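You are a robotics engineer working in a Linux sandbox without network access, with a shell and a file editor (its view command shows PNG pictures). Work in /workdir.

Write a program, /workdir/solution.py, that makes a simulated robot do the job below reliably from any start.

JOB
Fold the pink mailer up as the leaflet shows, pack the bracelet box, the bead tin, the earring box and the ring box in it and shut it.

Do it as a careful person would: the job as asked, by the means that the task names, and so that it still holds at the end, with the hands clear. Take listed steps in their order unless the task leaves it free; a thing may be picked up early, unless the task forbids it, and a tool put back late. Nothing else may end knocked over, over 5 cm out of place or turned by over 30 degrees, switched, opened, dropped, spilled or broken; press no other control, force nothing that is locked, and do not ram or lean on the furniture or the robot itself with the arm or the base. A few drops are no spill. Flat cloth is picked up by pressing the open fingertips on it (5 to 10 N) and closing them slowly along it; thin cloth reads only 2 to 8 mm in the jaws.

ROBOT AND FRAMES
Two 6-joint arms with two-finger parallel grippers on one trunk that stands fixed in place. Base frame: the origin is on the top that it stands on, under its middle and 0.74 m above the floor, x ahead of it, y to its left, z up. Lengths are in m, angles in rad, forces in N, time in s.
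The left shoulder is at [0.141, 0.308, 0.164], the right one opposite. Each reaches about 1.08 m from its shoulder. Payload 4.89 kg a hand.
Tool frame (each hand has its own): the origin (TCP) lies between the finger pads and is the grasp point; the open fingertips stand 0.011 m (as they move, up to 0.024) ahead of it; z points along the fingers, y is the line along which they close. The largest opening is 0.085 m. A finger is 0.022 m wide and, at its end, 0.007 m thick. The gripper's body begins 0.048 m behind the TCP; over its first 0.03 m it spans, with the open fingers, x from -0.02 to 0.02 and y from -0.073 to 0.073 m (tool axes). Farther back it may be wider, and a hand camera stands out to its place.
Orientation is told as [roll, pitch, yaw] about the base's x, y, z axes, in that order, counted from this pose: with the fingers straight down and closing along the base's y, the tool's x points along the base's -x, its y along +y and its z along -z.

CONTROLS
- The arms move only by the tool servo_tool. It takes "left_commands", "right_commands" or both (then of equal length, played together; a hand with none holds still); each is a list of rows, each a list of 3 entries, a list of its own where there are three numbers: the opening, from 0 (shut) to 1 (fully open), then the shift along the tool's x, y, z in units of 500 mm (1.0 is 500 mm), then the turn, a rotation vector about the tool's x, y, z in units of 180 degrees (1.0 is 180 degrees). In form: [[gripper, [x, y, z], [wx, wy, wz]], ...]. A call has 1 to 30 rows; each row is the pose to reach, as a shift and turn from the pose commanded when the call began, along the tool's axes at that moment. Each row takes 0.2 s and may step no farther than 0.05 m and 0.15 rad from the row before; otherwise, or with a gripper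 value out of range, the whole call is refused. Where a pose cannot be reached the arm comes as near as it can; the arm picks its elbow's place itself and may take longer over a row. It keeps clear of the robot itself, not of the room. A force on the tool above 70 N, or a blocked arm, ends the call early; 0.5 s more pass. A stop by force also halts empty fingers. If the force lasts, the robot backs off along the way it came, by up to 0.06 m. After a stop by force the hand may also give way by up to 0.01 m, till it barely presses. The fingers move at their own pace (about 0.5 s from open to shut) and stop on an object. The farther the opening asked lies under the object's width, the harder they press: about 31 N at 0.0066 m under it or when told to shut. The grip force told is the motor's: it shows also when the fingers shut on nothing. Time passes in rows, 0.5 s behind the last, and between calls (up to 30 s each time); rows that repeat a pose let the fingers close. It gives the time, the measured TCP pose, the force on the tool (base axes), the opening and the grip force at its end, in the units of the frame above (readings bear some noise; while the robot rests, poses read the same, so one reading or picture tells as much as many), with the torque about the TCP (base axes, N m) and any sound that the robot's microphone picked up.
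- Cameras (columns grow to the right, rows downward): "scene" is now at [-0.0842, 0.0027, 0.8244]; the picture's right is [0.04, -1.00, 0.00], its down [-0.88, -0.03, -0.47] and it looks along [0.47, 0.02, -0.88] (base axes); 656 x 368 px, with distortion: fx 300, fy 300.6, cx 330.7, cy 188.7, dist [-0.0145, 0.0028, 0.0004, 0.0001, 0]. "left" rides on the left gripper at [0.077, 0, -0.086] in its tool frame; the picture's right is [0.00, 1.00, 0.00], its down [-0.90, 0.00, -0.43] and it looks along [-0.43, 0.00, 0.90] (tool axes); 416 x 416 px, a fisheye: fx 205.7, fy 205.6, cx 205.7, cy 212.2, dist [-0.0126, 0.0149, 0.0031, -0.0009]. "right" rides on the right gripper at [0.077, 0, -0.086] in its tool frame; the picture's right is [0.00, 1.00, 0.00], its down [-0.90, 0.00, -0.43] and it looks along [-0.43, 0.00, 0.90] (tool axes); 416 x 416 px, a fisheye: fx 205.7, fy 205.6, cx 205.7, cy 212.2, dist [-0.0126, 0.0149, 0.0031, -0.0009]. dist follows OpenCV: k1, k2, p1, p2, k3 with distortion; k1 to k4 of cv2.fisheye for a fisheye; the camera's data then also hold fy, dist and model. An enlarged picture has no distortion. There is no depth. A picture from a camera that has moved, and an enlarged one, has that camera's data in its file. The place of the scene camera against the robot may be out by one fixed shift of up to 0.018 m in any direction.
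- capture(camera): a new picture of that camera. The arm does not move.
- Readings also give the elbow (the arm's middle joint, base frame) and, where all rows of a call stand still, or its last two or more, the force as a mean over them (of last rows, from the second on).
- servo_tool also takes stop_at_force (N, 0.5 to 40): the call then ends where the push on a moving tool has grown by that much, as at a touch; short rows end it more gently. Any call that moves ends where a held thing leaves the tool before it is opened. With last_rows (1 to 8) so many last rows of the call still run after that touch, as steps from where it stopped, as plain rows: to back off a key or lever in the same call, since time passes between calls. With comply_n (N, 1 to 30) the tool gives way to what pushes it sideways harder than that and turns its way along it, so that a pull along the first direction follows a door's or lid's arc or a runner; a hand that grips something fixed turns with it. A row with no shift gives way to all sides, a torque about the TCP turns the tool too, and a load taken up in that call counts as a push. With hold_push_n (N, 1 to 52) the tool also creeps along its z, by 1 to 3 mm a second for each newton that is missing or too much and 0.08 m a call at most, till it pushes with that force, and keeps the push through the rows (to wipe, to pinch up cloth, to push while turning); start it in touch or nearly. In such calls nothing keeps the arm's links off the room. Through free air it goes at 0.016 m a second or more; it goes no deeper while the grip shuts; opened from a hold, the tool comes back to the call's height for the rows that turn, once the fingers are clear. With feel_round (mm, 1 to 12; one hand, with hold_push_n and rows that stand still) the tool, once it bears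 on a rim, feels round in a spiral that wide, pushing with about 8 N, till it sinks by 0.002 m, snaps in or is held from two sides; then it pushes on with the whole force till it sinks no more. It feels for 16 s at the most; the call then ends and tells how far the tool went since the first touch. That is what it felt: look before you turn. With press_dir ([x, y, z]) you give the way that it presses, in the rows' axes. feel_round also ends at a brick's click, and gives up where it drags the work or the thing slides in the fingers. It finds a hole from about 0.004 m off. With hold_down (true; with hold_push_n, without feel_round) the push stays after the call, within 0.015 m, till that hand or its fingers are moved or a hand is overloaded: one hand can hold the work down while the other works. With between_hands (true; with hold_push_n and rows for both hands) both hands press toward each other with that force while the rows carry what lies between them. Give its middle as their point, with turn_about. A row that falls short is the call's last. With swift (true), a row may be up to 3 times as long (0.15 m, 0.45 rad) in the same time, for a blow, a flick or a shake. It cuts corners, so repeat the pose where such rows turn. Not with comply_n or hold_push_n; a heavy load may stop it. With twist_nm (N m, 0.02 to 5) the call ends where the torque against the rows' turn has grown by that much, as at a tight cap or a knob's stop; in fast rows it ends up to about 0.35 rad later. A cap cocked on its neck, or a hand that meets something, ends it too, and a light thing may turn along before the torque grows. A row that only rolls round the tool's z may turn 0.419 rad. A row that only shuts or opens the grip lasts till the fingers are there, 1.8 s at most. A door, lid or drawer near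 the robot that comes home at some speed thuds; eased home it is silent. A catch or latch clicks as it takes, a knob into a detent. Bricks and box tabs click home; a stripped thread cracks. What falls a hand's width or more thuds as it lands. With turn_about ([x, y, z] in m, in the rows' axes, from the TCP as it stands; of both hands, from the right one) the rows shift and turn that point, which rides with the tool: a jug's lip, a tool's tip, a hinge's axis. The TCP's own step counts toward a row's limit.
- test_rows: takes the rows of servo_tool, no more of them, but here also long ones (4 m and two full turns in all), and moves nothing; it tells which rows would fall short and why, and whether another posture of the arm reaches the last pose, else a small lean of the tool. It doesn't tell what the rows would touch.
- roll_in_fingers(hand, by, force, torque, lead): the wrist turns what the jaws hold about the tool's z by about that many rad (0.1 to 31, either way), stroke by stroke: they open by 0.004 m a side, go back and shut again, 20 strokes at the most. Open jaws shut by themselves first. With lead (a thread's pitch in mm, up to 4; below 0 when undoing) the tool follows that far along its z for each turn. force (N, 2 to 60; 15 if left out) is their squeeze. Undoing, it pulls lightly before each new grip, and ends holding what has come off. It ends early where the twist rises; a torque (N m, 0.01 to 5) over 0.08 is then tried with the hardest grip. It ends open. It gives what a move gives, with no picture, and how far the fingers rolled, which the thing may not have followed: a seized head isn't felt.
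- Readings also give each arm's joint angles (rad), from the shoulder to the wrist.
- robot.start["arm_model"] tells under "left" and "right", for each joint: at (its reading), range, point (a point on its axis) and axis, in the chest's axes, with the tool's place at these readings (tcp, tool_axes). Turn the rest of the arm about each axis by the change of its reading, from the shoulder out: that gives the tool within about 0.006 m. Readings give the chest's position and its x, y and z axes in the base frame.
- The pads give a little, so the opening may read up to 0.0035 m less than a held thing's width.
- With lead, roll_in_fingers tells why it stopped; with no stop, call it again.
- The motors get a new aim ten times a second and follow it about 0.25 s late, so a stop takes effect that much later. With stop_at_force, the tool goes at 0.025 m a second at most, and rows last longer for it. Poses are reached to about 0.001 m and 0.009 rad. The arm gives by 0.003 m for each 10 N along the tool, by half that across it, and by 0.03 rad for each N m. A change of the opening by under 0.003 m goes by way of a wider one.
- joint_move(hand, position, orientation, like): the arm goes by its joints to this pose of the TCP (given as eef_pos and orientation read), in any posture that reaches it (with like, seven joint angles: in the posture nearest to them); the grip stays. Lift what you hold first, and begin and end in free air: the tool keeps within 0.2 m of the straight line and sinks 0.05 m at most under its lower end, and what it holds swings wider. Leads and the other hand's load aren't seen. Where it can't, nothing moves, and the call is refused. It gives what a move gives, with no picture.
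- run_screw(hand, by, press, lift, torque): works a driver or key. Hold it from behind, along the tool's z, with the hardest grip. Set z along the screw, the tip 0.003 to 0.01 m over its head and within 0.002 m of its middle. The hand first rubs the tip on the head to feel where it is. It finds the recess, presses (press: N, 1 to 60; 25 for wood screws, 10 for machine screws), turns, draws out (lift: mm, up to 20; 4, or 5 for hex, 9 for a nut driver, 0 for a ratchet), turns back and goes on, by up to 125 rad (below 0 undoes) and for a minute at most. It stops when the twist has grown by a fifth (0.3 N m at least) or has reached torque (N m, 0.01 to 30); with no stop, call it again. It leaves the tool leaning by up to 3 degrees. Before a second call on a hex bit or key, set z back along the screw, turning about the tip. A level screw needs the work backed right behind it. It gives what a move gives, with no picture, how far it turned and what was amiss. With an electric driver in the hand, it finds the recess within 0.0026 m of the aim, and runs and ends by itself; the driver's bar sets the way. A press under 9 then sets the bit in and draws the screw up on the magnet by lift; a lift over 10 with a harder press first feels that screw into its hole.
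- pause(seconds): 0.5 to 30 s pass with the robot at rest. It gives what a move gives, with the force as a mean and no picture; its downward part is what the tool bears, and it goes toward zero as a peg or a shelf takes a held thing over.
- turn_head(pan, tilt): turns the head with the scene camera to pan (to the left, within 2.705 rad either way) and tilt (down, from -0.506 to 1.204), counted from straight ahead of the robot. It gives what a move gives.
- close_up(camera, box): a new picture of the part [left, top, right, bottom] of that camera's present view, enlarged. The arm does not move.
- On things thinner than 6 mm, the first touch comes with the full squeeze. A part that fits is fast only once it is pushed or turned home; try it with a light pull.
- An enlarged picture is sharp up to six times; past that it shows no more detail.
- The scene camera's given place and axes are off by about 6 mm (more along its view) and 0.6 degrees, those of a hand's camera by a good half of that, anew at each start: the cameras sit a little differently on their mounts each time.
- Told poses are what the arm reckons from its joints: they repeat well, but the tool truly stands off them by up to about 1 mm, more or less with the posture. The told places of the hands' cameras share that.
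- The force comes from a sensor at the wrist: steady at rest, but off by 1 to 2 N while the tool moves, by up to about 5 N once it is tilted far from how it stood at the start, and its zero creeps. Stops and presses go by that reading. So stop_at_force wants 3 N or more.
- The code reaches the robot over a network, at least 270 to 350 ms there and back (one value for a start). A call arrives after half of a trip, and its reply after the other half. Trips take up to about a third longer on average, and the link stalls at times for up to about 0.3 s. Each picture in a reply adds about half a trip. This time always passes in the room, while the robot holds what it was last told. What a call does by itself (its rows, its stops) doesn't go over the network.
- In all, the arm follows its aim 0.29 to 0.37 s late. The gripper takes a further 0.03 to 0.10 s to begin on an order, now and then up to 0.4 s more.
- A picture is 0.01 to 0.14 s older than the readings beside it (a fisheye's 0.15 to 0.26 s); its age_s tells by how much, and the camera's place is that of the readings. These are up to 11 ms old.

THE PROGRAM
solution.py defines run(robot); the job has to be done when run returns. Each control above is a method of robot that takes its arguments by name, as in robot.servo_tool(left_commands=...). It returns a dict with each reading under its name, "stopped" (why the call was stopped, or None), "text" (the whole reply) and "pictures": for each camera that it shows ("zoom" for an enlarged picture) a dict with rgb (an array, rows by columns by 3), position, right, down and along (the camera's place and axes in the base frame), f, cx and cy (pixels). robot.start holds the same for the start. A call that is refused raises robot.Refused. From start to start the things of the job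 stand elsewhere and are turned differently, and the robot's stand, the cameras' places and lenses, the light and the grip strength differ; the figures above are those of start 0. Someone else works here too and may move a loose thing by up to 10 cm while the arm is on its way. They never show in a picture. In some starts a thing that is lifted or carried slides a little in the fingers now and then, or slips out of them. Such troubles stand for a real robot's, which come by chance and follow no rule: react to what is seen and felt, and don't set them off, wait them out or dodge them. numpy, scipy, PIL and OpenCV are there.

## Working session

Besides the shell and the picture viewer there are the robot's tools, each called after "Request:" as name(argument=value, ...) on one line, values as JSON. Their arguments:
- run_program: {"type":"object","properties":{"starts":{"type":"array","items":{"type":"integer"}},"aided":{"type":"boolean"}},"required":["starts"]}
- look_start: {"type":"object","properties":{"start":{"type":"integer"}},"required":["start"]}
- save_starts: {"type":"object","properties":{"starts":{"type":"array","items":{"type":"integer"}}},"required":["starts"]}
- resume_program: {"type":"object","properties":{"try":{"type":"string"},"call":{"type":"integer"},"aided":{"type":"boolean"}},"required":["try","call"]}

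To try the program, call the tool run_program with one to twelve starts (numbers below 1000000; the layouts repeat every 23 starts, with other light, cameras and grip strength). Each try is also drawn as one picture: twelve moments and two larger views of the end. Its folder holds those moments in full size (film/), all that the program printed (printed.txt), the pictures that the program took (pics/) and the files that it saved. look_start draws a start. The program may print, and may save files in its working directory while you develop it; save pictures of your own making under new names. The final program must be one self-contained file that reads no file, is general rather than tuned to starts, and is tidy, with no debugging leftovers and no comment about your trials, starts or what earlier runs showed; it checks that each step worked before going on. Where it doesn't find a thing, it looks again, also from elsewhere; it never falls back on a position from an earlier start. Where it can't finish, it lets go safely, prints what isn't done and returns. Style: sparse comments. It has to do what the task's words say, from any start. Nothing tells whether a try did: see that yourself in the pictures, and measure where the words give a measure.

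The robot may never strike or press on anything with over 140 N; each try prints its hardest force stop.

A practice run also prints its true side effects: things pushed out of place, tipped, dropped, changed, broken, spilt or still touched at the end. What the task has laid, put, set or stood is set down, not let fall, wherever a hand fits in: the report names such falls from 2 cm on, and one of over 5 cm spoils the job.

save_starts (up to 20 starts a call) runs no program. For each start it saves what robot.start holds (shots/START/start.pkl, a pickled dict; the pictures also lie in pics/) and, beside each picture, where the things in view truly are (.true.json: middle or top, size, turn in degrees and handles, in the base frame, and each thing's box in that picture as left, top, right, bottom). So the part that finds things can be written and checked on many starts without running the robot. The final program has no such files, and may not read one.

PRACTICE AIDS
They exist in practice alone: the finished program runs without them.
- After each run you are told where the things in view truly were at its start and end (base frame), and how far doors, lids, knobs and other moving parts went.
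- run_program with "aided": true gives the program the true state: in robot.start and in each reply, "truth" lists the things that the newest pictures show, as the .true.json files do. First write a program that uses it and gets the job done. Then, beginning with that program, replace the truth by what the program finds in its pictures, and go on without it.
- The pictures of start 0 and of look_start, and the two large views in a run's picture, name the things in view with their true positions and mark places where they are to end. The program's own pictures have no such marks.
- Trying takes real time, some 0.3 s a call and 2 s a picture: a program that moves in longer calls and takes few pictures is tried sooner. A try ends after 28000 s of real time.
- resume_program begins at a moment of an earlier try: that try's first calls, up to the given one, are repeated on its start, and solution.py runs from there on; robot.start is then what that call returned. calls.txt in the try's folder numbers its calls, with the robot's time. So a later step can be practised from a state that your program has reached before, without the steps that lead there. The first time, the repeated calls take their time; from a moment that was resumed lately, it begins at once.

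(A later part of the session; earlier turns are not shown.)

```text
truly, at the end (base frame, m): pink mailer middle [0.26, -0.161, 0.001], turned -88.0 degrees; pink mailer inside top [0.264, -0.161, 0.002], turned -88.0 degrees; pink mailer right wall top middle [0.264, -0.244, 0.063], turned to 90.6 degrees (shut 90.0, open 0.0); pink mailer right lid wing middle [0.267, -0.237, 0.038], turned to 91.4 degrees (shut 90.0, open 0.0); pink mailer right outer wall middle [0.264, -0.247, 0.032], turned to 89.6 degrees (shut 90.0, open 0.0); pink mailer right inner wall middle [0.263, -0.242, 0.033], turned to 88.7 degrees (shut 90.0, open 0.0); pink mailer lid middle [0.265, -0.161, 0.061], turned to 94.9 degrees (shut 90.0, open 0.0); order tray middle [0.246, 0.246, 0.006], turned -10.0 degrees; pink mailer back wall middle [0.318, -0.159, 0.032], turned to 87.3 degrees (shut 90.0, open 0.0)
truly, parts that move: pink mailer right front ear turns from 90 (shut) to 0 (open) degrees: -0 at the start, -20.8 to 144.6 on the way, 89.5 at the end; pink mailer front wall turns from 90 (shut) to 0 (open) degrees: -0 at the start, -0 to 146.7 on the way, 89.9 at the end; pink mailer right outer wall turns from 90 (shut) to 0 (open) degrees: 0.1 at the start, -0.3 to 90.4 on the way, 89.6 at the end; pink mailer right wall top turns from 90 (shut) to 0 (open) degrees: -0.1 at the start, -0.1 to 100.5 on the way, 90.6 at the end; pink mailer right inner wall turns from 90 (shut) to 0 (open) degrees: -0.1 at the start, -0.1 to 107.9 on the way, 88.7 at the end; pink mailer left front ear turns from 90 (shut) to 0 (open) degrees: -0 at the start, -20.8 to 147.8 on the way, 89.5 at the end; pink mailer right back ear turns from 90 (shut) to 0 (open) degrees: 0 at the start, -19.7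 to 154 on the way, 89.5 at the end; pink mailer left outer wall turns from 90 (shut) to 0 (open) degrees: -0 at the start, -0 to 90.4 on the way, 89.6 at the end
Trying again: a move fell short: stopped in row 2 (left hand): the force on the tool passed its limit at 70 N (the readings are from after the stop); the commanded pose is now the measured one
Trying again: a move fell short: out of reach
Trying again: the bead tin has moved
Trying again: the earring box has moved
Trying again: the ring box has moved
The mailer is folded, packed and shut.

start 35: the program ran to its end; ended at 939 s after 407 calls; force stops 0; side effects: order box right side is still touched; order box right inner is still touched; picture: runs/039_start35/film.png
truly, at the start (base frame, m): pink mailer middle [0.247, -0.132, 0.001], turned 93.0 degrees; bracelet box middle [0.273, 0.222, 0.016], turned -104.0 degrees; pink mailer inside top [0.243, -0.133, 0.002], turned 93.0 degrees; bead tin middle [0.198, 0.238, 0.017], turned -107.0 degrees; earring box middle [0.12, 0.255, 0.017], turned -98.0 degrees; ring box middle [0.042, 0.273, 0.017], turned -106.0 degrees; pink mailer right front ear middle [0.327, -0.02, 0.001], turned to -0.0 degrees (shut 90.0, open 0.0); pink mailer front wall middle [0.334, -0.128, 0.001], turned to 0.0 degrees (shut 90.0, open 0.0); pink mailer left front ear middle [0.338, -0.236, 0.001], turned to -0.0 degrees (shut 90.0, open 0.0); pink mailer right outer wall middle [0.242, -0.016, 0.001], turned to -0.0 degrees (shut 90.0, open 0.0); pink mailer right wall top middle [0.24, 0.018, 0.001], turned to 0.0 degrees (shut 90.0, open 0.0); pink mailer right inner wall middle [0.239, 0.051, 0.001], turned to 0.0 degrees (shut 90.0, open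 0.0)
truly, at the end (base frame, m): pink mailer middle [0.407, -0.365, 0.304], turned -109.0 degrees; bracelet box middle [0.273, 0.222, 0.016], turned -104.0 degrees; pink mailer inside top [0.411, -0.366, 0.305], turned -109.0 degrees; bead tin middle [0.198, 0.238, 0.017], turned -107.0 degrees; earring box middle [0.12, 0.255, 0.017], turned -98.0 degrees; ring box middle [0.042, 0.273, 0.017], turned -106.0 degrees; pink mailer right outer wall middle [0.387, -0.426, 0.369], turned to 89.3 degrees (shut 90.0, open 0.0); pink mailer right wall top middle [0.393, -0.412, 0.398], turned to 40.4 degrees (shut 90.0, open 0.0); pink mailer right inner wall middle [0.393, -0.41, 0.369], turned to 115.4 degrees (shut 90.0, open 0.0); pink mailer right front ear middle [0.356, -0.413, 0.369], turned to 89.4 degrees (shut 90.0, open 0.0); pink mailer front wall middle [0.358, -0.333, 0.333], turned to 86.3 degrees (shut 90.0, open 0.0); pink mailer back wall middle [0.469, -0.373, 0.33], turned to 82.7 degrees (shut 90.0, open 0.0); pink mailer right lid wing middle [0.489, -0.444, 0.438], turned to -0.0 degrees (shut 90.0, open 0.0); pink mailer lid middle [0.519, -0.358, 0.394], turned to -33.7 degrees (shut 90.0, open 0.0); pink mailer left front ear middle [0.406, -0.27, 0.296], turned to 87.7 degrees (shut 90.0, open 0.0); pink mailer left back ear middle [0.471, -0.293, 0.295], turned to 87.6 degrees (shut 90.0, open 0.0)
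truly, parts that move: pink mailer right front ear turns from 90 (shut) to 0 (open) degrees: -0 at the start, -21.3 to 148.9 on the way, 89.4 at the end; pink mailer front wall turns from 90 (shut) to 0 (open) degrees: 0 at the start, 0 to 146.9 on the way, 86.3 at the end; pink mailer left front ear turns from 90 (shut) to 0 (open) degrees: -0 at the start, -21.3 to 148.3 on the way, 87.7 at the end; pink mailer right outer wall turns from 90 (shut) to 0 (open) degrees: -0 at the start, -0 to 90.4 on the way, 89.3 at the end; pink mailer right wall top turns from 90 (shut) to 0 (open) degrees: 0 at the start, -4.4 to 57.7 on the way, 40.4 at the end; pink mailer right inner wall turns from 90 (shut) to 0 (open) degrees: 0 at the start, -0.8 to 126.2 on the way, 115.4 at the end; pink mailer right back ear turns from 90 (shut) to 0 (open) degrees: 0 at the start, -18.2 to 146.4 on the way, 89.4 at the end; pink mailer back wall turns from 90 (shut) to 0 (open) degrees: -0 at the start, -0 to 145.8 on the way, 82.7 at the end
Trying again: found no place for the left inner wall
Trying again: found no place for the left inner wall
FAILED the left inner wall, right inner wall would not go

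start 60: the program ran to its end; ended at 1007 s after 406 calls; force stops 0; side effects: none; picture: runs/039_start60/film.png
truly, at the start (base frame, m): pink mailer middle [0.221, -0.121, 0.001], turned 57.0 degrees; bracelet box middle [0.244, 0.267, 0.016], turned -96.0 degrees; pink mailer inside top [0.218, -0.119, 0.002], turned 57.0 degrees; bead tin middle [0.167, 0.272, 0.017], turned -99.0 degrees; earring box middle [0.088, 0.279, 0.017], turned -90.0 degrees; ring box middle [0.008, 0.285, 0.017], turned -98.0 degrees; pink mailer right front ear middle [0.352, -0.078, 0.001], turned to -0.0 degrees (shut 90.0, open 0.0); pink mailer right inner wall middle [0.322, 0.032, 0.001], turned to 0.0 degrees (shut 90.0, open 0.0); pink mailer right wall top middle [0.304, 0.005, 0.001], turned to 0.0 degrees (shut 90.0, open 0.0); pink mailer right outer wall middle [0.286, -0.023, 0.001], turned to -0.0 degrees (shut 90.0, open 0.0); pink mailer front wall middle [0.294, -0.168, 0.001], turned to 0.0 degrees (shut 90.0, open 0.0); pink mailer right back ear middle [0.209, 0.016, 0.001], turned to 0.0 degrees (shut 90.0, open 0.0); pink mailer back wall middle [0.148, -0.073, 0.001], turned to -0.0 degrees (shut 90.0, open 0.0)
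truly, at the end (base frame, m): pink mailer middle [0.278, -0.184, 0.001], turned -66.0 degrees; bracelet box middle [0.244, 0.267, 0.016], turned -96.0 degrees; pink mailer inside top [0.282, -0.182, 0.002], turned -66.0 degrees; bead tin middle [0.167, 0.272, 0.017], turned -99.0 degrees; earring box middle [0.088, 0.279, 0.017], turned -90.0 degrees; ring box middle [0.008, 0.285, 0.017], turned -98.0 degrees; pink mailer right lid wing middle [0.396, -0.241, 0.111], turned to 0.1 degrees (shut 90.0, open 0.0); pink mailer right inner wall middle [0.344, -0.331, 0.061], turned to 0.9 degrees (shut 90.0, open 0.0); pink mailer tuck flap middle [0.393, -0.132, 0.181], turned to 0.3 degrees (shut 90.0, open 0.0); pink mailer right wall top middle [0.334, -0.308, 0.041], turned to 0.9 degrees (shut 90.0, open 0.0); pink mailer lid middle [0.354, -0.15, 0.11], turned to -32.5 degrees (shut 90.0, open 0.0); pink mailer right outer wall middle [0.323, -0.284, 0.02], turned to 37.8 degrees (shut 90.0, open 0.0); pink mailer right front ear middle [0.282, -0.275, 0.033], turned to 86.3 degrees (shut 90.0, open 0.0); pink mailer right back ear middle [0.34, -0.248, 0.03], turned to 88.0 degrees (shut 90.0, open 0.0); pink mailer back wall middle [0.329, -0.161, 0.032], turned to 91.2 degrees (shut 90.0, open 0.0); pink mailer front wall middle [0.224, -0.208, 0.032], turned to 84.4 degrees (shut 90.0, open 0.0)
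truly, parts that move: pink mailer right front ear turns from 90 (shut) to 0 (open) degrees: -0 at the start, -22 to 146.6 on the way, 86.3 at the end; pink mailer right inner wall turns from 90 (shut) to 0 (open) degrees: 0 at the start, -0.9 to 12.1 on the way, 0.9 at the end; pink mailer right wall top turns from 90 (shut) to 0 (open) degrees: 0 at the start, -0.7 to 12.6 on the way, 0.9 at the end; pink mailer right outer wall turns from 90 (shut) to 0 (open) degrees: -0 at the start, -0 to 88.2 on the way, 37.8 at the end; pink mailer front wall turns from 90 (shut) to 0 (open) degrees: 0 at the start, 0 to 147.1 on the way, 84.4 at the end; pink mailer right back ear turns from 90 (shut) to 0 (open) degrees: 0 at the start, -17.5 to 147.2 on the way, 88 at the end; pink mailer back wall turns from 90 (shut) to 0 (open) degrees: -0 at the start, -0 to 145.6 on the way, 91.2 at the end; pink mailer right lid wing turns from 90 (shut) to 0 (open) degrees: 0 at the start, 0 to 0.1 on the way, 0.1 at the end
FAILED the left inner wall, right inner wall would not go
```

```bash
cd /workdir && wc -l src/*.py dev/*.py && cat mocks2.log | tail -40
```

```text
   264 src/a_geometry.py
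    69 src/b_mailer.py
   148 src/c_motion.py
   355 src/d_steps.py
   208 src/e_plan.py
   323 src/f_vision.py
   203 src/g_eyes.py
   284 src/h_job.py
    43 dev/base0.py
    74 dev/bot0.py
    81 dev/bot1.py
    34 dev/cal.py
    34 dev/cam.py
    34 dev/clear.py
    17 dev/col.py
     5 dev/d1.py
     7 dev/d2.py
     9 dev/dbg.py
    17 dev/diag.py
    23 dev/e.py
    35 dev/e1.py
    35 dev/e12.py
    15 dev/e2.py
    23 dev/e3.py
    12 dev/e4.py
    13 dev/e5.py
     9 dev/f2.py
    37 dev/f3.py
    58 dev/fm.py
     9 dev/ik.py
    86 dev/kin.py
    22 dev/l1.py
    11 dev/l2.py
     8 dev/l3.py
    15 dev/loc.py
    16 dev/lrun.py
    47 dev/lt.py
    12 dev/mock.py
    90 dev/mockbot.py
    81 dev/o1.py
    21 dev/ops.py
     6 dev/p2.py
     8 dev/p3.py
    10 dev/p4.py
     9 dev/p5.py
    13 dev/p6.py
    33 dev/plan.py
     6 dev/r1.py
    56 dev/r2.py
    11 dev/r3.py
     9 dev/r4.py
    13 dev/s0.py
   228 dev/sim.py
   215 dev/sim_tabs.py
    11 dev/st.py
    14 dev/sum.py
    33 dev/t1.py
    45 dev/t2.py
    15 dev/t3.py
     4 dev/v.py
    11 dev/v1.py
    10 dev/v2.py
    19 dev/v3.py
    10 dev/v4.py
    18 dev/v5.py
    11 dev/v6.py
    23 dev/v7.py
     6 dev/v8.py
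    42 dev/vt.py
    14 dev/why.py
    14 dev/world.py
   168 dev/x.py
    75 dev/x_ctx9.py
    65 dev/x_old.py
  4112 total
0 clock 786 pictures 107 calls 390 real 122 MB 291;11 clock 835 pictures 116 calls 421 real 115 MB 323;13 clock 804 pictures 116 calls 413 real 102 MB 283;14 clock 793 pictures 107 calls 396 real 91 MB 282;15 clock 779 pictures 117 calls 410 real 111 MB 237;16 clock 729 pictures 105 calls 373 real 79 MB 220;17 clock 777 pictures 110 calls 396 real 99 MB 281;18 clock 800 pictures 112 calls 411 real 108 MB 240;19 clock 719 pictures 101 calls 367 real 91 MB 248;20 clock 839 pictures 120 calls 423 real 100 MB 260;21 clock 847 pictures 129 calls 449 real 116 MB 264;22 clock 763 pictures 103 calls 380 real 89 MB 242;
0: fw(-4) fw(-4) fw(-4) bw(-20) Cr bw(12) rfe(11) lbe(15) lfe(25) rbe(-20) Cr rbe(18) low(24) row(10) liw(6) riw(25) rw(25) lw(25) t(25) bb(15) bt(25) eb(22) rb(25) l(-0) Cr l(14) <The mailer is folded, packed and shut.> END 388 t776/122/76
11: fw(-20) S fw(9) bw(-15) Cl bw(8) rbe(-20) Cl rbe(14) rfe(16) lfe(4) lbe(-0) Cr lbe(22) low(6) row(-20) Cr row(17) liw(17) riw(12) lw(12) rw(11) t(13) bb(14) bt(24) !locatecannotfindthemaile eb(25) !confirm rb(25) l(-20) Cr l(15) <The mailer is folded, packed and shut.> END 419 t825/114/94
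13: fw(-20) S fw(14) bw(-6) Cr bw(7) lfe(14) rbe(-20) Cr rbe(15) rfe(15) lbe(18) row(12) low(-20) Cr low(18) riw(13) liw(-20) Cr liw(25) rw(4) lw(25) t(25) bb(18) bt(25) eb(25) rb(19) l(-5) Cr l(21) <The mailer is folded, packed and shut.> END 411 t794/102/80
14: fw(25) bw(-20) Cr bw(19) rbe(14) rfe(25) lfe(11) lbe(-20) Cr lbe(15) low(13) row(14) riw(19) liw(-3) Cr liw(19) rw(25) lw(25) t(25) bb(14) bt(25) eb(20) rb(15) l(25) <The mailer is folded, packed and shut.> END 394 t783/91/72
15: fw(-20) S fw(14) bw(-13) Cl bw(5) rbe(-20) Cl rbe(18) rfe(16) lfe(13) lbe(-10) Cr lbe(11) row(12) low(-20) Cr low(18) riw(25) liw(-20) Cl liw(22) rw(21) lw(25) t(25) bb(17) bt(24) eb(25) rb(25) l(18) <The mailer is folded, packed and shut.> END 408 t769/111/77
16: !thing fw(21) bw(-11) Cr bw(16) rfe(5) lbe(13) lfe(18) rbe(-20) Cr rbe(12) low(14) row(12) liw(13) riw(13) rw(16) lw(16) t(19) bb(14) bt(20) eb(20) rb(20) l(3) <The mailer is folded, packed and shut.> END 371 t719/78/67
17: fw(3) bw(-11) Cl bw(6) rbe(-20) Cr rbe(23) lbe(5) rfe(5) lfe(19) low(21) row(23) liw(22) riw(-20) Cr riw(12) rw(23) lw(25) t(25) bb(16) bt(25) eb(25) rb(25) l(-20) Cr l(13) <The mailer is folded, packed and shut.> END 394 t767/99/84
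18: fw(-9) S fw(6) bw(-20) Cr bw(14) rbe(-20) Cr rbe(20) rfe(5) lbe(-20) Cr lbe(13) lfe(17) low(16) row(-20) Cr row(19) riw(11) liw(-20) Cr liw(12) rw(22) lw(11) t(25) bb(16) bt(25) eb(25) rb(25) l(19) <The mailer is folded, packed and shut.> END 409 t790/108/81
19: fw(25) bw(-20) Cr bw(18) rfe(6) lbe(17) lfe(19) rbe(-20) Cr rbe(17) low(25) row(11) liw(7) riw(25) rw(24) lw(22) t(22) bb(13) bt(20) eb(20) rb(20) l(16) <The mailer is folded, packed and shut.> END 365 t708/91/78
20: fw(-20) S fw(5) bw(-20) Cl bw(8) rbe(-20) Cr rbe(20) rfe(7) lbe(-20) Cr lbe(15) lfe(14) low(12) row(-20) Cr row(22) liw(5) riw(10) lw(7) rw(25) t(25) bb(14) bt(25) !locatecannotfindthemaile eb(25) !confirm rb(25) l(-13) Cr l(16) <The mailer is folded, packed and shut.> END 420 t827/99/89
21: !thing fw(-20) S fw(10) bw(-17) Cl bw(6) rbe(-20) Cr rbe(13) rfe(10) lfe(12) lbe(-20) Cr lbe(11) row(7) low(-20) Cr low(14) riw(-13) Cr liw(20) riw(-9) Cr riw(15) rw(25) lw(1) Cr lw(25) t(25) bb(15) bt(25) eb(25) rb(25) l(-1) Cr l(20) <The mailer is folded, packed and shut.> END 447 t838/116/106
22: fw(25) bw(-12) Cr bw(15) rbe(12) rfe(13) lfe(10) lbe(-20) Cl lbe(14) low(10) row(12) liw(14) riw(11) rw(11) lw(12) t(11) bb(12) bt(13) eb(13) rb(13) l(6) <The mailer is folded, packed and shut.> END 378 t753/89/77
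```

```bash
cd /workdir && cat src/a_geometry.py src/b_mailer.py src/c_motion.py
```

```text
"""Folds the pink mailer, packs the four things in it and shuts it. Lengths are in mm, angles in degrees."""
import collections
import contextlib
import functools
import itertools

import cv2
import numpy as np
from scipy import ndimage, sparse
from scipy.spatial import ConvexHull, cKDTree
from scipy.spatial.transform import Rotation

HANDS = ('left', 'right')
OTHER = {'left': 'right', 'right': 'left'}
X, Y, Z = np.eye(3)
DOWN = np.diag([-1., 1., -1.])
FLIP_Y = np.array([1., -1., 1.])


class Failed(Exception):
    """A step cannot be done."""


def sin(a):
    return np.sin(np.radians(a))


def cos(a):
    return np.cos(np.radians(a))


def atan2(y, x):
    return np.degrees(np.arctan2(y, x))


def wrap(a, period=360):
    return (a + period / 2) % period - period / 2


def about(axis, a):
    """Rotations by the angles a about the x, y or z axis."""
    i, j = (axis + 1) % 3, (axis + 2) % 3
    R = np.zeros(np.shape(a) + (3, 3))
    R[..., axis, axis] = 1
    R[..., i, i] = R[..., j, j] = cos(a)
    R[..., j, i] = sin(a)
    R[..., i, j] = -sin(a)
    return R


def rx(a):
    return about(0, a)


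def ry(a):
    return about(1, a)


def rz(a):
    return about(2, a)


def rotvec(R):
    return cv2.Rodrigues(np.ascontiguousarray(R))[0].ravel()


def tool(camera, lean=0, toward=0):
    """Fingers down, the camera toward one azimuth and the wrist leaning toward another."""
    return rz(toward) @ ry(lean) @ rz(camera - toward + 180) @ DOWN


def tip_ahead(opening):
    return np.sqrt(57.15 ** 2 - (opening / 2 - 6) ** 2) - 32.83


class Pose:
    """A hand's fingertips, axes and opening."""

    def __init__(self, tip, R, opening=0):
        self.tip, self.R, self.opening = np.asarray(tip, float), R, opening

    @property
    def tcp(self):
        return self.tip - tip_ahead(self.opening) * self.R[:, 2]

    def shifted(self, x=0, y=0, z=0):
        return Pose(self.tip + (x, y, z), self.R, self.opening)

    def at(self, z):
        return self.shifted(z=z - self.tip[2])

    def back(self, by):
        return self.shifted(*(-by * self.R[:, 2]))

    def opened(self, opening):
        return Pose(self.tip, self.R, opening)

    def mirrored(self, sx=1, sy=1):
        s = np.array([sx, sy, 1.])
        return Pose(self.tip * s, s[:, None] * self.R * (1, sx * sy, 1), self.opening)

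    def placed(self, place):
        """From the frame that lies at place (x, y, yaw) to the frame around it."""
        R = rz(place[2])
        return Pose(R @ self.tip + (place[0], place[1], 0), R @ self.R, self.opening)

    def turned(self, R, point):
        return Pose(point + R @ (self.tip - point), R @ self.R, self.opening)

    def seen_from(self, place):
        return self.shifted(-place[0], -place[1]).placed((0, 0, -place[2]))

    def toward(self, other, u):
        turn = cv2.Rodrigues(u * rotvec(self.R.T @ other.R))[0]
        return Pose(self.tip + u * (other.tip - self.tip), self.R @ turn,
                    self.opening + u * (other.opening - self.opening))


def to_base(points, place):
    return np.asarray(points, float) @ rz(place[2]).T + (place[0], place[1], 0)


def to_local(points, place):
    return (np.asarray(points, float) - (place[0], place[1], 0)) @ rz(place[2])


def line(a, b, spacing):
    a, b = np.asarray(a, float), np.asarray(b, float)
    return np.linspace(a, b, int(np.ceil(np.linalg.norm(b - a) / spacing)) + 1)


def in_steps(poses, step, turn=8):
    """The poses after the first, with more between them."""
    out = []
    for a, b in zip(poses, poses[1:]):
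        angle = np.degrees(np.linalg.norm(rotvec(a.R.T @ b.R)))
        way = max(np.linalg.norm(b.tip - a.tip), np.linalg.norm(b.tcp - a.tcp) * min(1, step / 40))
        n = int(np.ceil(max(way / step, angle / turn, abs(b.opening - a.opening) / min(30, 1.5 * step), 0.5) - 1e-6))
        out += [a.toward(b, i / n) for i in range(1, n + 1)]
    return out


# The arms. The left one mirrors the right.

ARM_BASE = np.array([60., -420., 164.])
TOOL_ZERO = np.array([[-1., 0, 0], [0, 0, 1], [0, 1, 0]])
JOINT_MIN = np.array([-170, -95, 2, -66, 15, -175])
JOINT_MAX = np.array([170, 112, 164, 273, 165, 175])


def links(hand, q):
    """Points along the arm and the axes of its links, for rows of joint angles."""
    R1 = rz(q[:, 0])
    upper, lower = (R1 @ ry(q[:, 1]))[..., 2], (R1 @ ry(q[:, 1] + q[:, 2]))[..., 2]
    R4 = R1 @ ry(q[:, 1] + q[:, 2] - q[:, 3])
    R = R4 @ rx(-q[:, 4]) @ ry(q[:, 5]) @ TOOL_ZERO
    side, cross = R1[..., 1], R4[..., 0]
    shoulder = ARM_BASE + 138 * side
    elbow = ARM_BASE + 7 * side + 425 * upper
    forearm = elbow + 392 * lower
    wrist = forearm + 127 * side + 100 * cross
    parts = [shoulder, elbow, forearm, wrist, side, upper, lower, cross]
    if hand == 'left':
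        return [p * FLIP_Y for p in parts] + [FLIP_Y[:, None] * R * FLIP_Y]
    return parts + [R]


def forward(hand, q, opening):
    parts = links(hand, q)
    return [Pose(wrist + (242 + tip_ahead(w)) * R[:, 2], R, w)
            for wrist, R, w in zip(parts[3], parts[-1], np.broadcast_to(opening, len(q)))]


def inverse(hand, tcp, R):
    """Rows of joint angles with the elbow up; nan where a pose is out of reach."""
    if hand == 'left':
        tcp, R = tcp * FLIP_Y, FLIP_Y[:, None] * R * FLIP_Y
    w = tcp - 242 * R[..., 2] - ARM_BASE
    with np.errstate(invalid='ignore'):
        out = np.sqrt(w[:, 0] ** 2 + w[:, 1] ** 2 - 134 ** 2)
        q1 = wrap(atan2(w[:, 1], w[:, 0]) - atan2(134, out))
        R = rz(-q1) @ R
        q5 = np.degrees(np.arccos(np.clip(R[:, 1, 2], -1, 1)))
        pitch = atan2(-R[:, 0, 2], -R[:, 2, 2])
        a, b = out - 100 * cos(pitch), w[:, 2] + 100 * sin(pitch)
        q3 = np.degrees(np.arccos((a * a + b * b - 425 ** 2 - 392 ** 2) / (2 * 425 * 392)))
    q2 = atan2(a, b) - atan2(392 * sin(q3), 425 + 392 * cos(q3))
    E = rx(q5) @ ry(-pitch) @ R @ TOOL_ZERO.T
    return np.stack([q1, q2, q3, q2 + q3 - pitch, q5, atan2(E[:, 0, 2], E[:, 0, 0])], -1)


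def joints(hand, poses):
    return inverse(hand, np.array([p.tcp for p in poses]), np.array([p.R for p in poses]))


# Balls that fill an arm: (place along the link, radius).
SHOULDER = [(-60, 62), (-20, 62), (20, 62)]
UPPER_ARM = [(s, 52) for s in range(70, 400, 50)]
ELBOW = [(20, 57), (80, 57), (140, 57)]
FOREARM = [(s, 41) for s in range(60, 380, 40)]
WRIST_1 = [(s, 42) for s in (-20, 15, 50, 85, 120)]
WRIST_2 = [(-122, 42), (-78, 42), (-38, 42)]
BARREL = [(s, 41) for s in (-20, 10, 45, 80, 110, 135)]
MOUNTS = [((-38, 0, -96), 22), ((80, 0, -96), 22), ((52, 0, -110), 12), ((0, 20, -65), 22), ((0, -20, -65), 22)]
FINGER = [(4, 8, 11), (5, 24, 12), (16, 46, 17)]
ARM_BALLS = SHOULDER + UPPER_ARM + ELBOW + FOREARM + WRIST_1 + WRIST_2 + BARREL
RADII = np.array([b[-1] for b in ARM_BALLS + MOUNTS] + 2 * [18] + 2 * [f[-1] for f in FINGER], float)
INBOARD = len(SHOULDER + UPPER_ARM)
OUTBOARD = len(SHOULDER + UPPER_ARM + ELBOW + FOREARM + WRIST_1)
LINKS = len(ARM_BALLS) - len(BARREL)
GRIPPER = len(ARM_BALLS) - 3
FINGERS = len(RADII) - 2 * len(FINGER)


def balls(hand, q, opening):
    shoulder, elbow, forearm, wrist, side, upper, lower, cross, R = links(hand, q)
    w = np.broadcast_to(opening, len(q))[:, None]
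    along, across = R[..., 2], R[..., 1]
    tcp = wrist + 242 * along
    out = [start + s * way for group, start, way in (
        (SHOULDER, shoulder, side), (UPPER_ARM, shoulder, upper), (ELBOW, elbow, side), (FOREARM, elbow, lower),
        (WRIST_1, forearm, side), (WRIST_2, wrist, cross), (BARREL, wrist, along)) for s, _ in group]
    out += [tcp + R @ np.array(p, float) for p, _ in MOUNTS]
    out += [tcp + s * (45 + 0.15 * w) * across - 55 * along for s in (1, -1)]
    out += [tcp + s * (w / 2 + y) * across + (tip_ahead(w) - z) * along for s in (1, -1) for y, z, _ in FINGER]
    return np.stack(out, 1)


def gaps(a, radii_a, b, radii_b):
    """For each row, the least gap between two sets of balls."""
    a, b = np.float32(a), np.float32(b)
    square = (a * a).sum(-1)[..., :, None] + (b * b).sum(-1)[..., None, :] - 2 * a @ np.swapaxes(b, -1, -2)
    return (np.sqrt(np.abs(square)) - np.float32(radii_a[:, None] + radii_b)).min((-1, -2))


class Cloud:
    """Points to keep clear of. A grid tells which of them is the nearest."""

    def __init__(self, points, cell=12):
        self.points, self.cell, self.low = points, cell, points.min(0) - 90
        owner = np.full(np.int_((points.max(0) + 90 - self.low) / cell), -1, np.int32)
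        owner[tuple(np.int_((points - self.low) / cell).T)] = np.arange(len(points))
        self.nearest = owner[tuple(ndimage.distance_transform_edt(owner < 0, return_distances=False, return_indices=True))]

    def room(self, B, radii=RADII):
        """For each row of balls, the least gap to the points."""
        cells = np.nan_to_num((B - self.low) / self.cell).astype(int)
        away = B - self.points[self.nearest.ravel()[np.ravel_multi_index(np.moveaxis(cells, -1, 0), self.nearest.shape, 'clip')]]
        return (np.sqrt(np.einsum('...i,...i', away, away)) - radii).min(-1)


def grid(*ranges):
    return np.stack(np.meshgrid(*ranges, indexing='ij'), -1).reshape(-1, len(ranges))


POST = [(line((0, 0, 10), (0, 0, 40), 15), 47), (line((-50, 0, 80), (50, 0, 80), 20), 28),
        (line((20, 0, 100), (-130, 0, 800), 25), 26), (line((-100, 0, 820), (-84, 0, 824), 20), 55)]
POST_BALLS = np.vstack([p for p, _ in POST])
POST_RADII = np.concatenate([np.full(len(p), r, float) for p, r in POST])
ROUND = (rz(np.arange(120) * 137.5) @ ry(np.degrees(np.arccos(np.linspace(-1, 1, 120)))))[..., 2]
POST_SKIN = Cloud((POST_BALLS[:, None] + POST_RADII[:, None, None] * ROUND).reshape(-1, 3), 6)
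PEDESTAL = {hand: line((60, y, 20), (60, y, 184), 45) for hand, y in zip(HANDS, (420, -420))}
PEDESTAL_RADII = np.array([75., 62, 62, 62, 62])
WORKSPACE = np.array([[-400, -820], [750, 820]])


# The mailer, in its own frame: x to its right, y toward the lid.

def rectangle(x0, x1, y0, y1):
    return [(x0, y0), (x1, y0), (x1, y1), (x0, y1)]


def level(outline, z):
    return np.column_stack([outline, np.full(len(outline), z)])


def dense(outline, spacing=5):
    outline = np.array(outline, float)
    return np.vstack([line(a, b, spacing)[:-1] for a, b in zip(outline, np.roll(outline, -1, 0))])


def cut_blank():
    """name: (parent, outline, a point of the crease, its direction), parents first."""
    ear = [(83.5, 57.4), (131, 57.6), (135, 62), (135, 100), (110, 114), (83.5, 116.5)]
    wing = [(78, 120), (88, 122), (97, 127), (108, 136), (120, 149), (131, 167), (131, 204.5), (78, 223)]
    tuck = [(-73, 227.6), (73, 227.6), (73, 268), (68, 279), (57, 284.6), (-57, 284.6), (-68, 279), (-73, 268)]
    notch = [(10.5 * cos(a), 10.5 * sin(a) - 117.7) for a in range(0, 181, 30)]
    front = [(-83.5, -56), (83.5, -56), (83.5, -117.7)] + notch + [(-83.5, -117.7)]
    panels = {'base': (None, rectangle(-85.8, 85.8, -56, 56), (0, 0), X),
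              'front': ('base', front, (0, -56), -X),
              'back': ('base', rectangle(-83.5, 83.5, 56, 118), (0, 56), X),
              'lid': ('back', rectangle(-78, 78, 118, 227.6), (0, 118), X),
              'tuck': ('lid', tuck, (0, 227.6), X)}
    for s in (1, -1):
        for name, parent, outline, x in (
                ('front ear', 'front', [(x, -y) for x, y in ear], 83.5), ('back ear', 'back', ear, 83.5),
                ('wing', 'lid', wing, 78), ('outer', 'base', rectangle(85.8, 147.8, -56.6, 56.6), 85.8),
                ('top', ('outer', s), rectangle(147.8, 152.8, -54.5, 54.5), 147.8),
                ('inner', ('top', s), [(152.8, -54.5), (213.7, -52), (213.7, 52), (152.8, 54.5)], 152.8)):
            panels[name, s] = (parent, [(s * x, y) for x, y in outline], (s * x, 0), -s * Y)
    return panels


PANELS = cut_blank()


def panel_frames(angles):
    frames = {None: (np.eye(3), Z * 0.9)}
    for name, (parent, _, point, axis) in PANELS.items():
        R, t = frames[parent]
        turn = cv2.Rodrigues(np.radians(angles.get(name, 0)) * axis)[0]
        point = np.append(point, 0)
        frames[name] = (R @ turn, t + R @ (point - turn @ point))
    return frames


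def outlines(angles):
    frames = panel_frames(angles)
    return {name: np.array(PANELS[name][1]) @ frames[name][0][:, :2].T + frames[name][1] for name in PANELS}


def filled(outline, spacing=14):
    outline = np.array(outline, np.float32)
    inner = grid(*map(np.arange, outline.min(0), outline.max(0), (spacing, spacing)))
    return np.vstack([dense(outline, spacing)] + [p for p in inner if cv2.pointPolygonTest(outline, tuple(map(float, p)), True) > 4])


PANEL_POINTS = {name: filled(panel[1]) for name, panel in PANELS.items()}


def surface(angles):
    frames = panel_frames(angles)
    return np.vstack([points @ frames[name][0][:, :2].T + frames[name][1] for name, points in PANEL_POINTS.items()])


# Moving the arms.

def own_room(hand, q, B):
    """For each row, the room to spare against the joints' ends, the arm itself, the post and the table."""
    outer, radii = B[:, OUTBOARD - 5:], RADII[OUTBOARD - 5:]
    room = np.min([
        10 * np.minimum(q - JOINT_MIN, JOINT_MAX - q).min(1),
        gaps(outer, radii, B[:, :INBOARD], RADII[:INBOARD]) - 30,
        gaps(outer, radii, PEDESTAL[hand], PEDESTAL_RADII) - 28,
        gaps(outer, radii, PEDESTAL[OTHER[hand]], PEDESTAL_RADII) - 34,
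        POST_SKIN.room(B) - 16,
        (np.minimum(B[..., :2] - WORKSPACE[0], WORKSPACE[1] - B[..., :2]) - RADII[:, None]).min((1, 2)),
        (B[:, :GRIPPER, 2] - RADII[:GRIPPER]).min(1) - 40], 0)
    return np.nan_to_num(room, nan=-999)


def room_between(A, B):
    """Arm against arm; two grippers may come closer than the links."""
    inner, outer = np.s_[..., :GRIPPER, :], np.s_[..., GRIPPER:, :]
    return np.minimum.reduce([gaps(A[inner], RADII[:GRIPPER], B, RADII) - 32,
                              gaps(A[outer], RADII[GRIPPER:], B[inner], RADII[:GRIPPER]) - 32,
                              gaps(A[outer], RADII[GRIPPER:], B[outer], RADII[GRIPPER:]) - 4])


def joint_line(a, b):
    return np.linspace(a, b, int(np.ceil(np.abs((b - a) * (2, 2, 2, 1, 1, 0.7)).max() / 4)) + 2)


class Arms:
    def __init__(self, robot):
        self.robot, self.reply = robot, robot.start
        self.aim = {hand: self.pose(hand) for hand in HANDS}
        self.load, self.random = None, np.random.default_rng(0)

    def call(self, control, **arguments):
        reply = getattr(self.robot, control)(**arguments)
        if 'left_eef_pos' in reply:
            self.reply = reply
        return reply

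    def pose(self, hand):
        R = Rotation.from_euler('xyz', self.reply[hand + '_orientation']).as_matrix() @ DOWN
        opening = np.clip(1000 * self.reply[hand + '_grip_width'], 0, 85)
        return Pose(1000 * np.array(self.reply[hand + '_eef_pos']) + tip_ahead(opening) * R[:, 2], R, opening)

    def force(self, hand):
        return np.array(self.reply[hand + '_wrist_force'])

    def balls(self, hand):
        return balls(hand, joints(hand, [self.aim[hand]]), self.aim[hand].opening)

    def play(self, paths, **options):
        """Plays rows of poses for one hand or both. Returns what the microphone and the stops told."""
        count = max(map(len, paths.values()))
        paths = {hand: path + path[-1:] * (count - len(path)) for hand, path in paths.items()}
        text, done = '', 0
        while done < count:
            rows, first = {hand: [] for hand in paths}, done
            for i in range(first, min(count, first + 30)):
                turns = {hand: rotvec(self.aim[hand].R.T @ path[i].R) for hand, path in paths.items()}
                if max(map(np.linalg.norm, turns.values())) > 2.4:
                    break
                for hand, path in paths.items():
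                    shift = self.aim[hand].R.T @ (path[i].tcp - self.aim[hand].tcp) / 500
                    grip = float(np.clip(path[i].opening / 85, 0, 1))
                    rows[hand].append([grip, shift.tolist(), (turns[hand] / np.pi).tolist()])
                done = i + 1
            reply = self.call('servo_tool', **{hand + '_commands': r for hand, r in rows.items()}, **options)
            text += reply['text']
            for hand, path in paths.items():
                self.aim[hand] = path[done - 1]
            if reply['stopped'] or 'out of reach' in reply['text']:
                meant = dict(self.aim)
                for hand in HANDS if reply['stopped'] else paths:
                    now, opening = self.pose(hand), self.aim[hand].opening
                    self.aim[hand] = Pose(now.tcp + tip_ahead(opening) * now.R[:, 2], now.R, opening)
                if 'left the tool' in reply['text']:
                    first += int(reply['stopped'].split()[3]) - 1
                    rest = {hand: paths[hand][first:] if hand in paths else [meant[hand]] for hand in HANDS}
                    return text + self.play({hand: in_steps([self.aim[hand]] + rest[hand], 48, 8.5) for hand in HANDS})
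                if reply['stopped'] and 'stop_at_force' in options:
                    break
                raise Failed('a move fell short: %s' % (reply['stopped'] or 'out of reach'))
        return text

    def move(self, hand, poses, step=40, turn=8, **options):
        return self.play({hand: in_steps([self.aim[hand]] + list(poses), step, turn)}, **options)

    def route(self, hand, goal, obstacles, other):
        """Joint angles of a free way to the goal, or None."""
        def plain_room(B, q):
            """Each ball's room, and in the last column that of the whole arm against the robot."""
            return np.column_stack([obstacles.room(B[..., None, :], RADII[:, None]) - (30 if self.load and self.load[0] == hand else 16),
                                    np.minimum(own_room(hand, q, B), room_between(B, other) - 6)])

        def room(q):
            """What the ends lack in room is forgiven only near them."""
            B = balls(hand, q, opening)
            away = np.linalg.norm(B[:, None] - ends, axis=-1)
            away = np.concatenate([away, away.max(-1, keepdims=True)], -1)
            return (plain_room(B, q) + np.maximum(lack - 0.15 * np.maximum(away - 25, 0), 0).max(1)).min(1)

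        def free(a, b):
            return room(joint_line(a, b)).min() > 0

        def length(*q):
            return sum(np.linalg.norm((b - a) * (1, 1, 1, 0.6, 0.6, 0.35)) for a, b in zip(q, q[1:]))

        start = self.aim[hand]
        opening = max(start.opening, goal.opening)
        a, b = joints(hand, [start, goal])
        ends = balls(hand, np.array([a, b]), opening)
        lack = 4 - plain_room(ends, np.array([a, b]))
        if lack[1].max() > 45:
            return None
        if free(a, b):
            return [a, b]
        above = [joints(hand, [p.at(max(z, p.tip[2])) for z in (150, 220, 300)] + [p.back(70), p.back(160)])
                 for p in (start, goal)]
        middle = np.vstack(above + [(a + b) / 2])
        middle = middle[np.isfinite(middle).all(1)]
        for spread in (0, 12, 25, 40):
            picks = middle[self.random.integers(len(middle), size=60)]
            vias = picks + spread * self.random.normal(size=picks.shape) if spread else middle
            vias = vias[room(vias) > 0]
            firsts, lasts = [v for v in vias if free(a, v)], [v for v in vias if free(v, b)]
            ways = sorted(([a, u, v, b] for u in firsts for v in lasts), key=lambda way: length(*way))
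            for way in ways[:60]:
                if free(way[1], way[2]):
                    return way
        return None

    def rows_along(self, hand, way, opening):
        q = np.vstack([np.linspace(a, b, int(np.abs(b - a).max() * 2) + 2) for a, b in zip(way, way[1:])])
        poses = forward(hand, q, np.linspace(self.aim[hand].opening, opening, len(q)))
        rows = [self.aim[hand]]
        for before, pose in zip(poses, poses[1:]):
            if np.linalg.norm(pose.tcp - rows[-1].tcp) > 48 or np.linalg.norm(rotvec(rows[-1].R.T @ pose.R)) > 0.147:
                rows.append(before)
        return rows[1:] + poses[-1:]

    def travel(self, hand, goal, obstacles):
        way = self.route(hand, goal, obstacles, self.balls(OTHER[hand]))
        if way is not None:
            self.play({hand: self.rows_along(hand, way, goal.opening)})
        return way is not None
```

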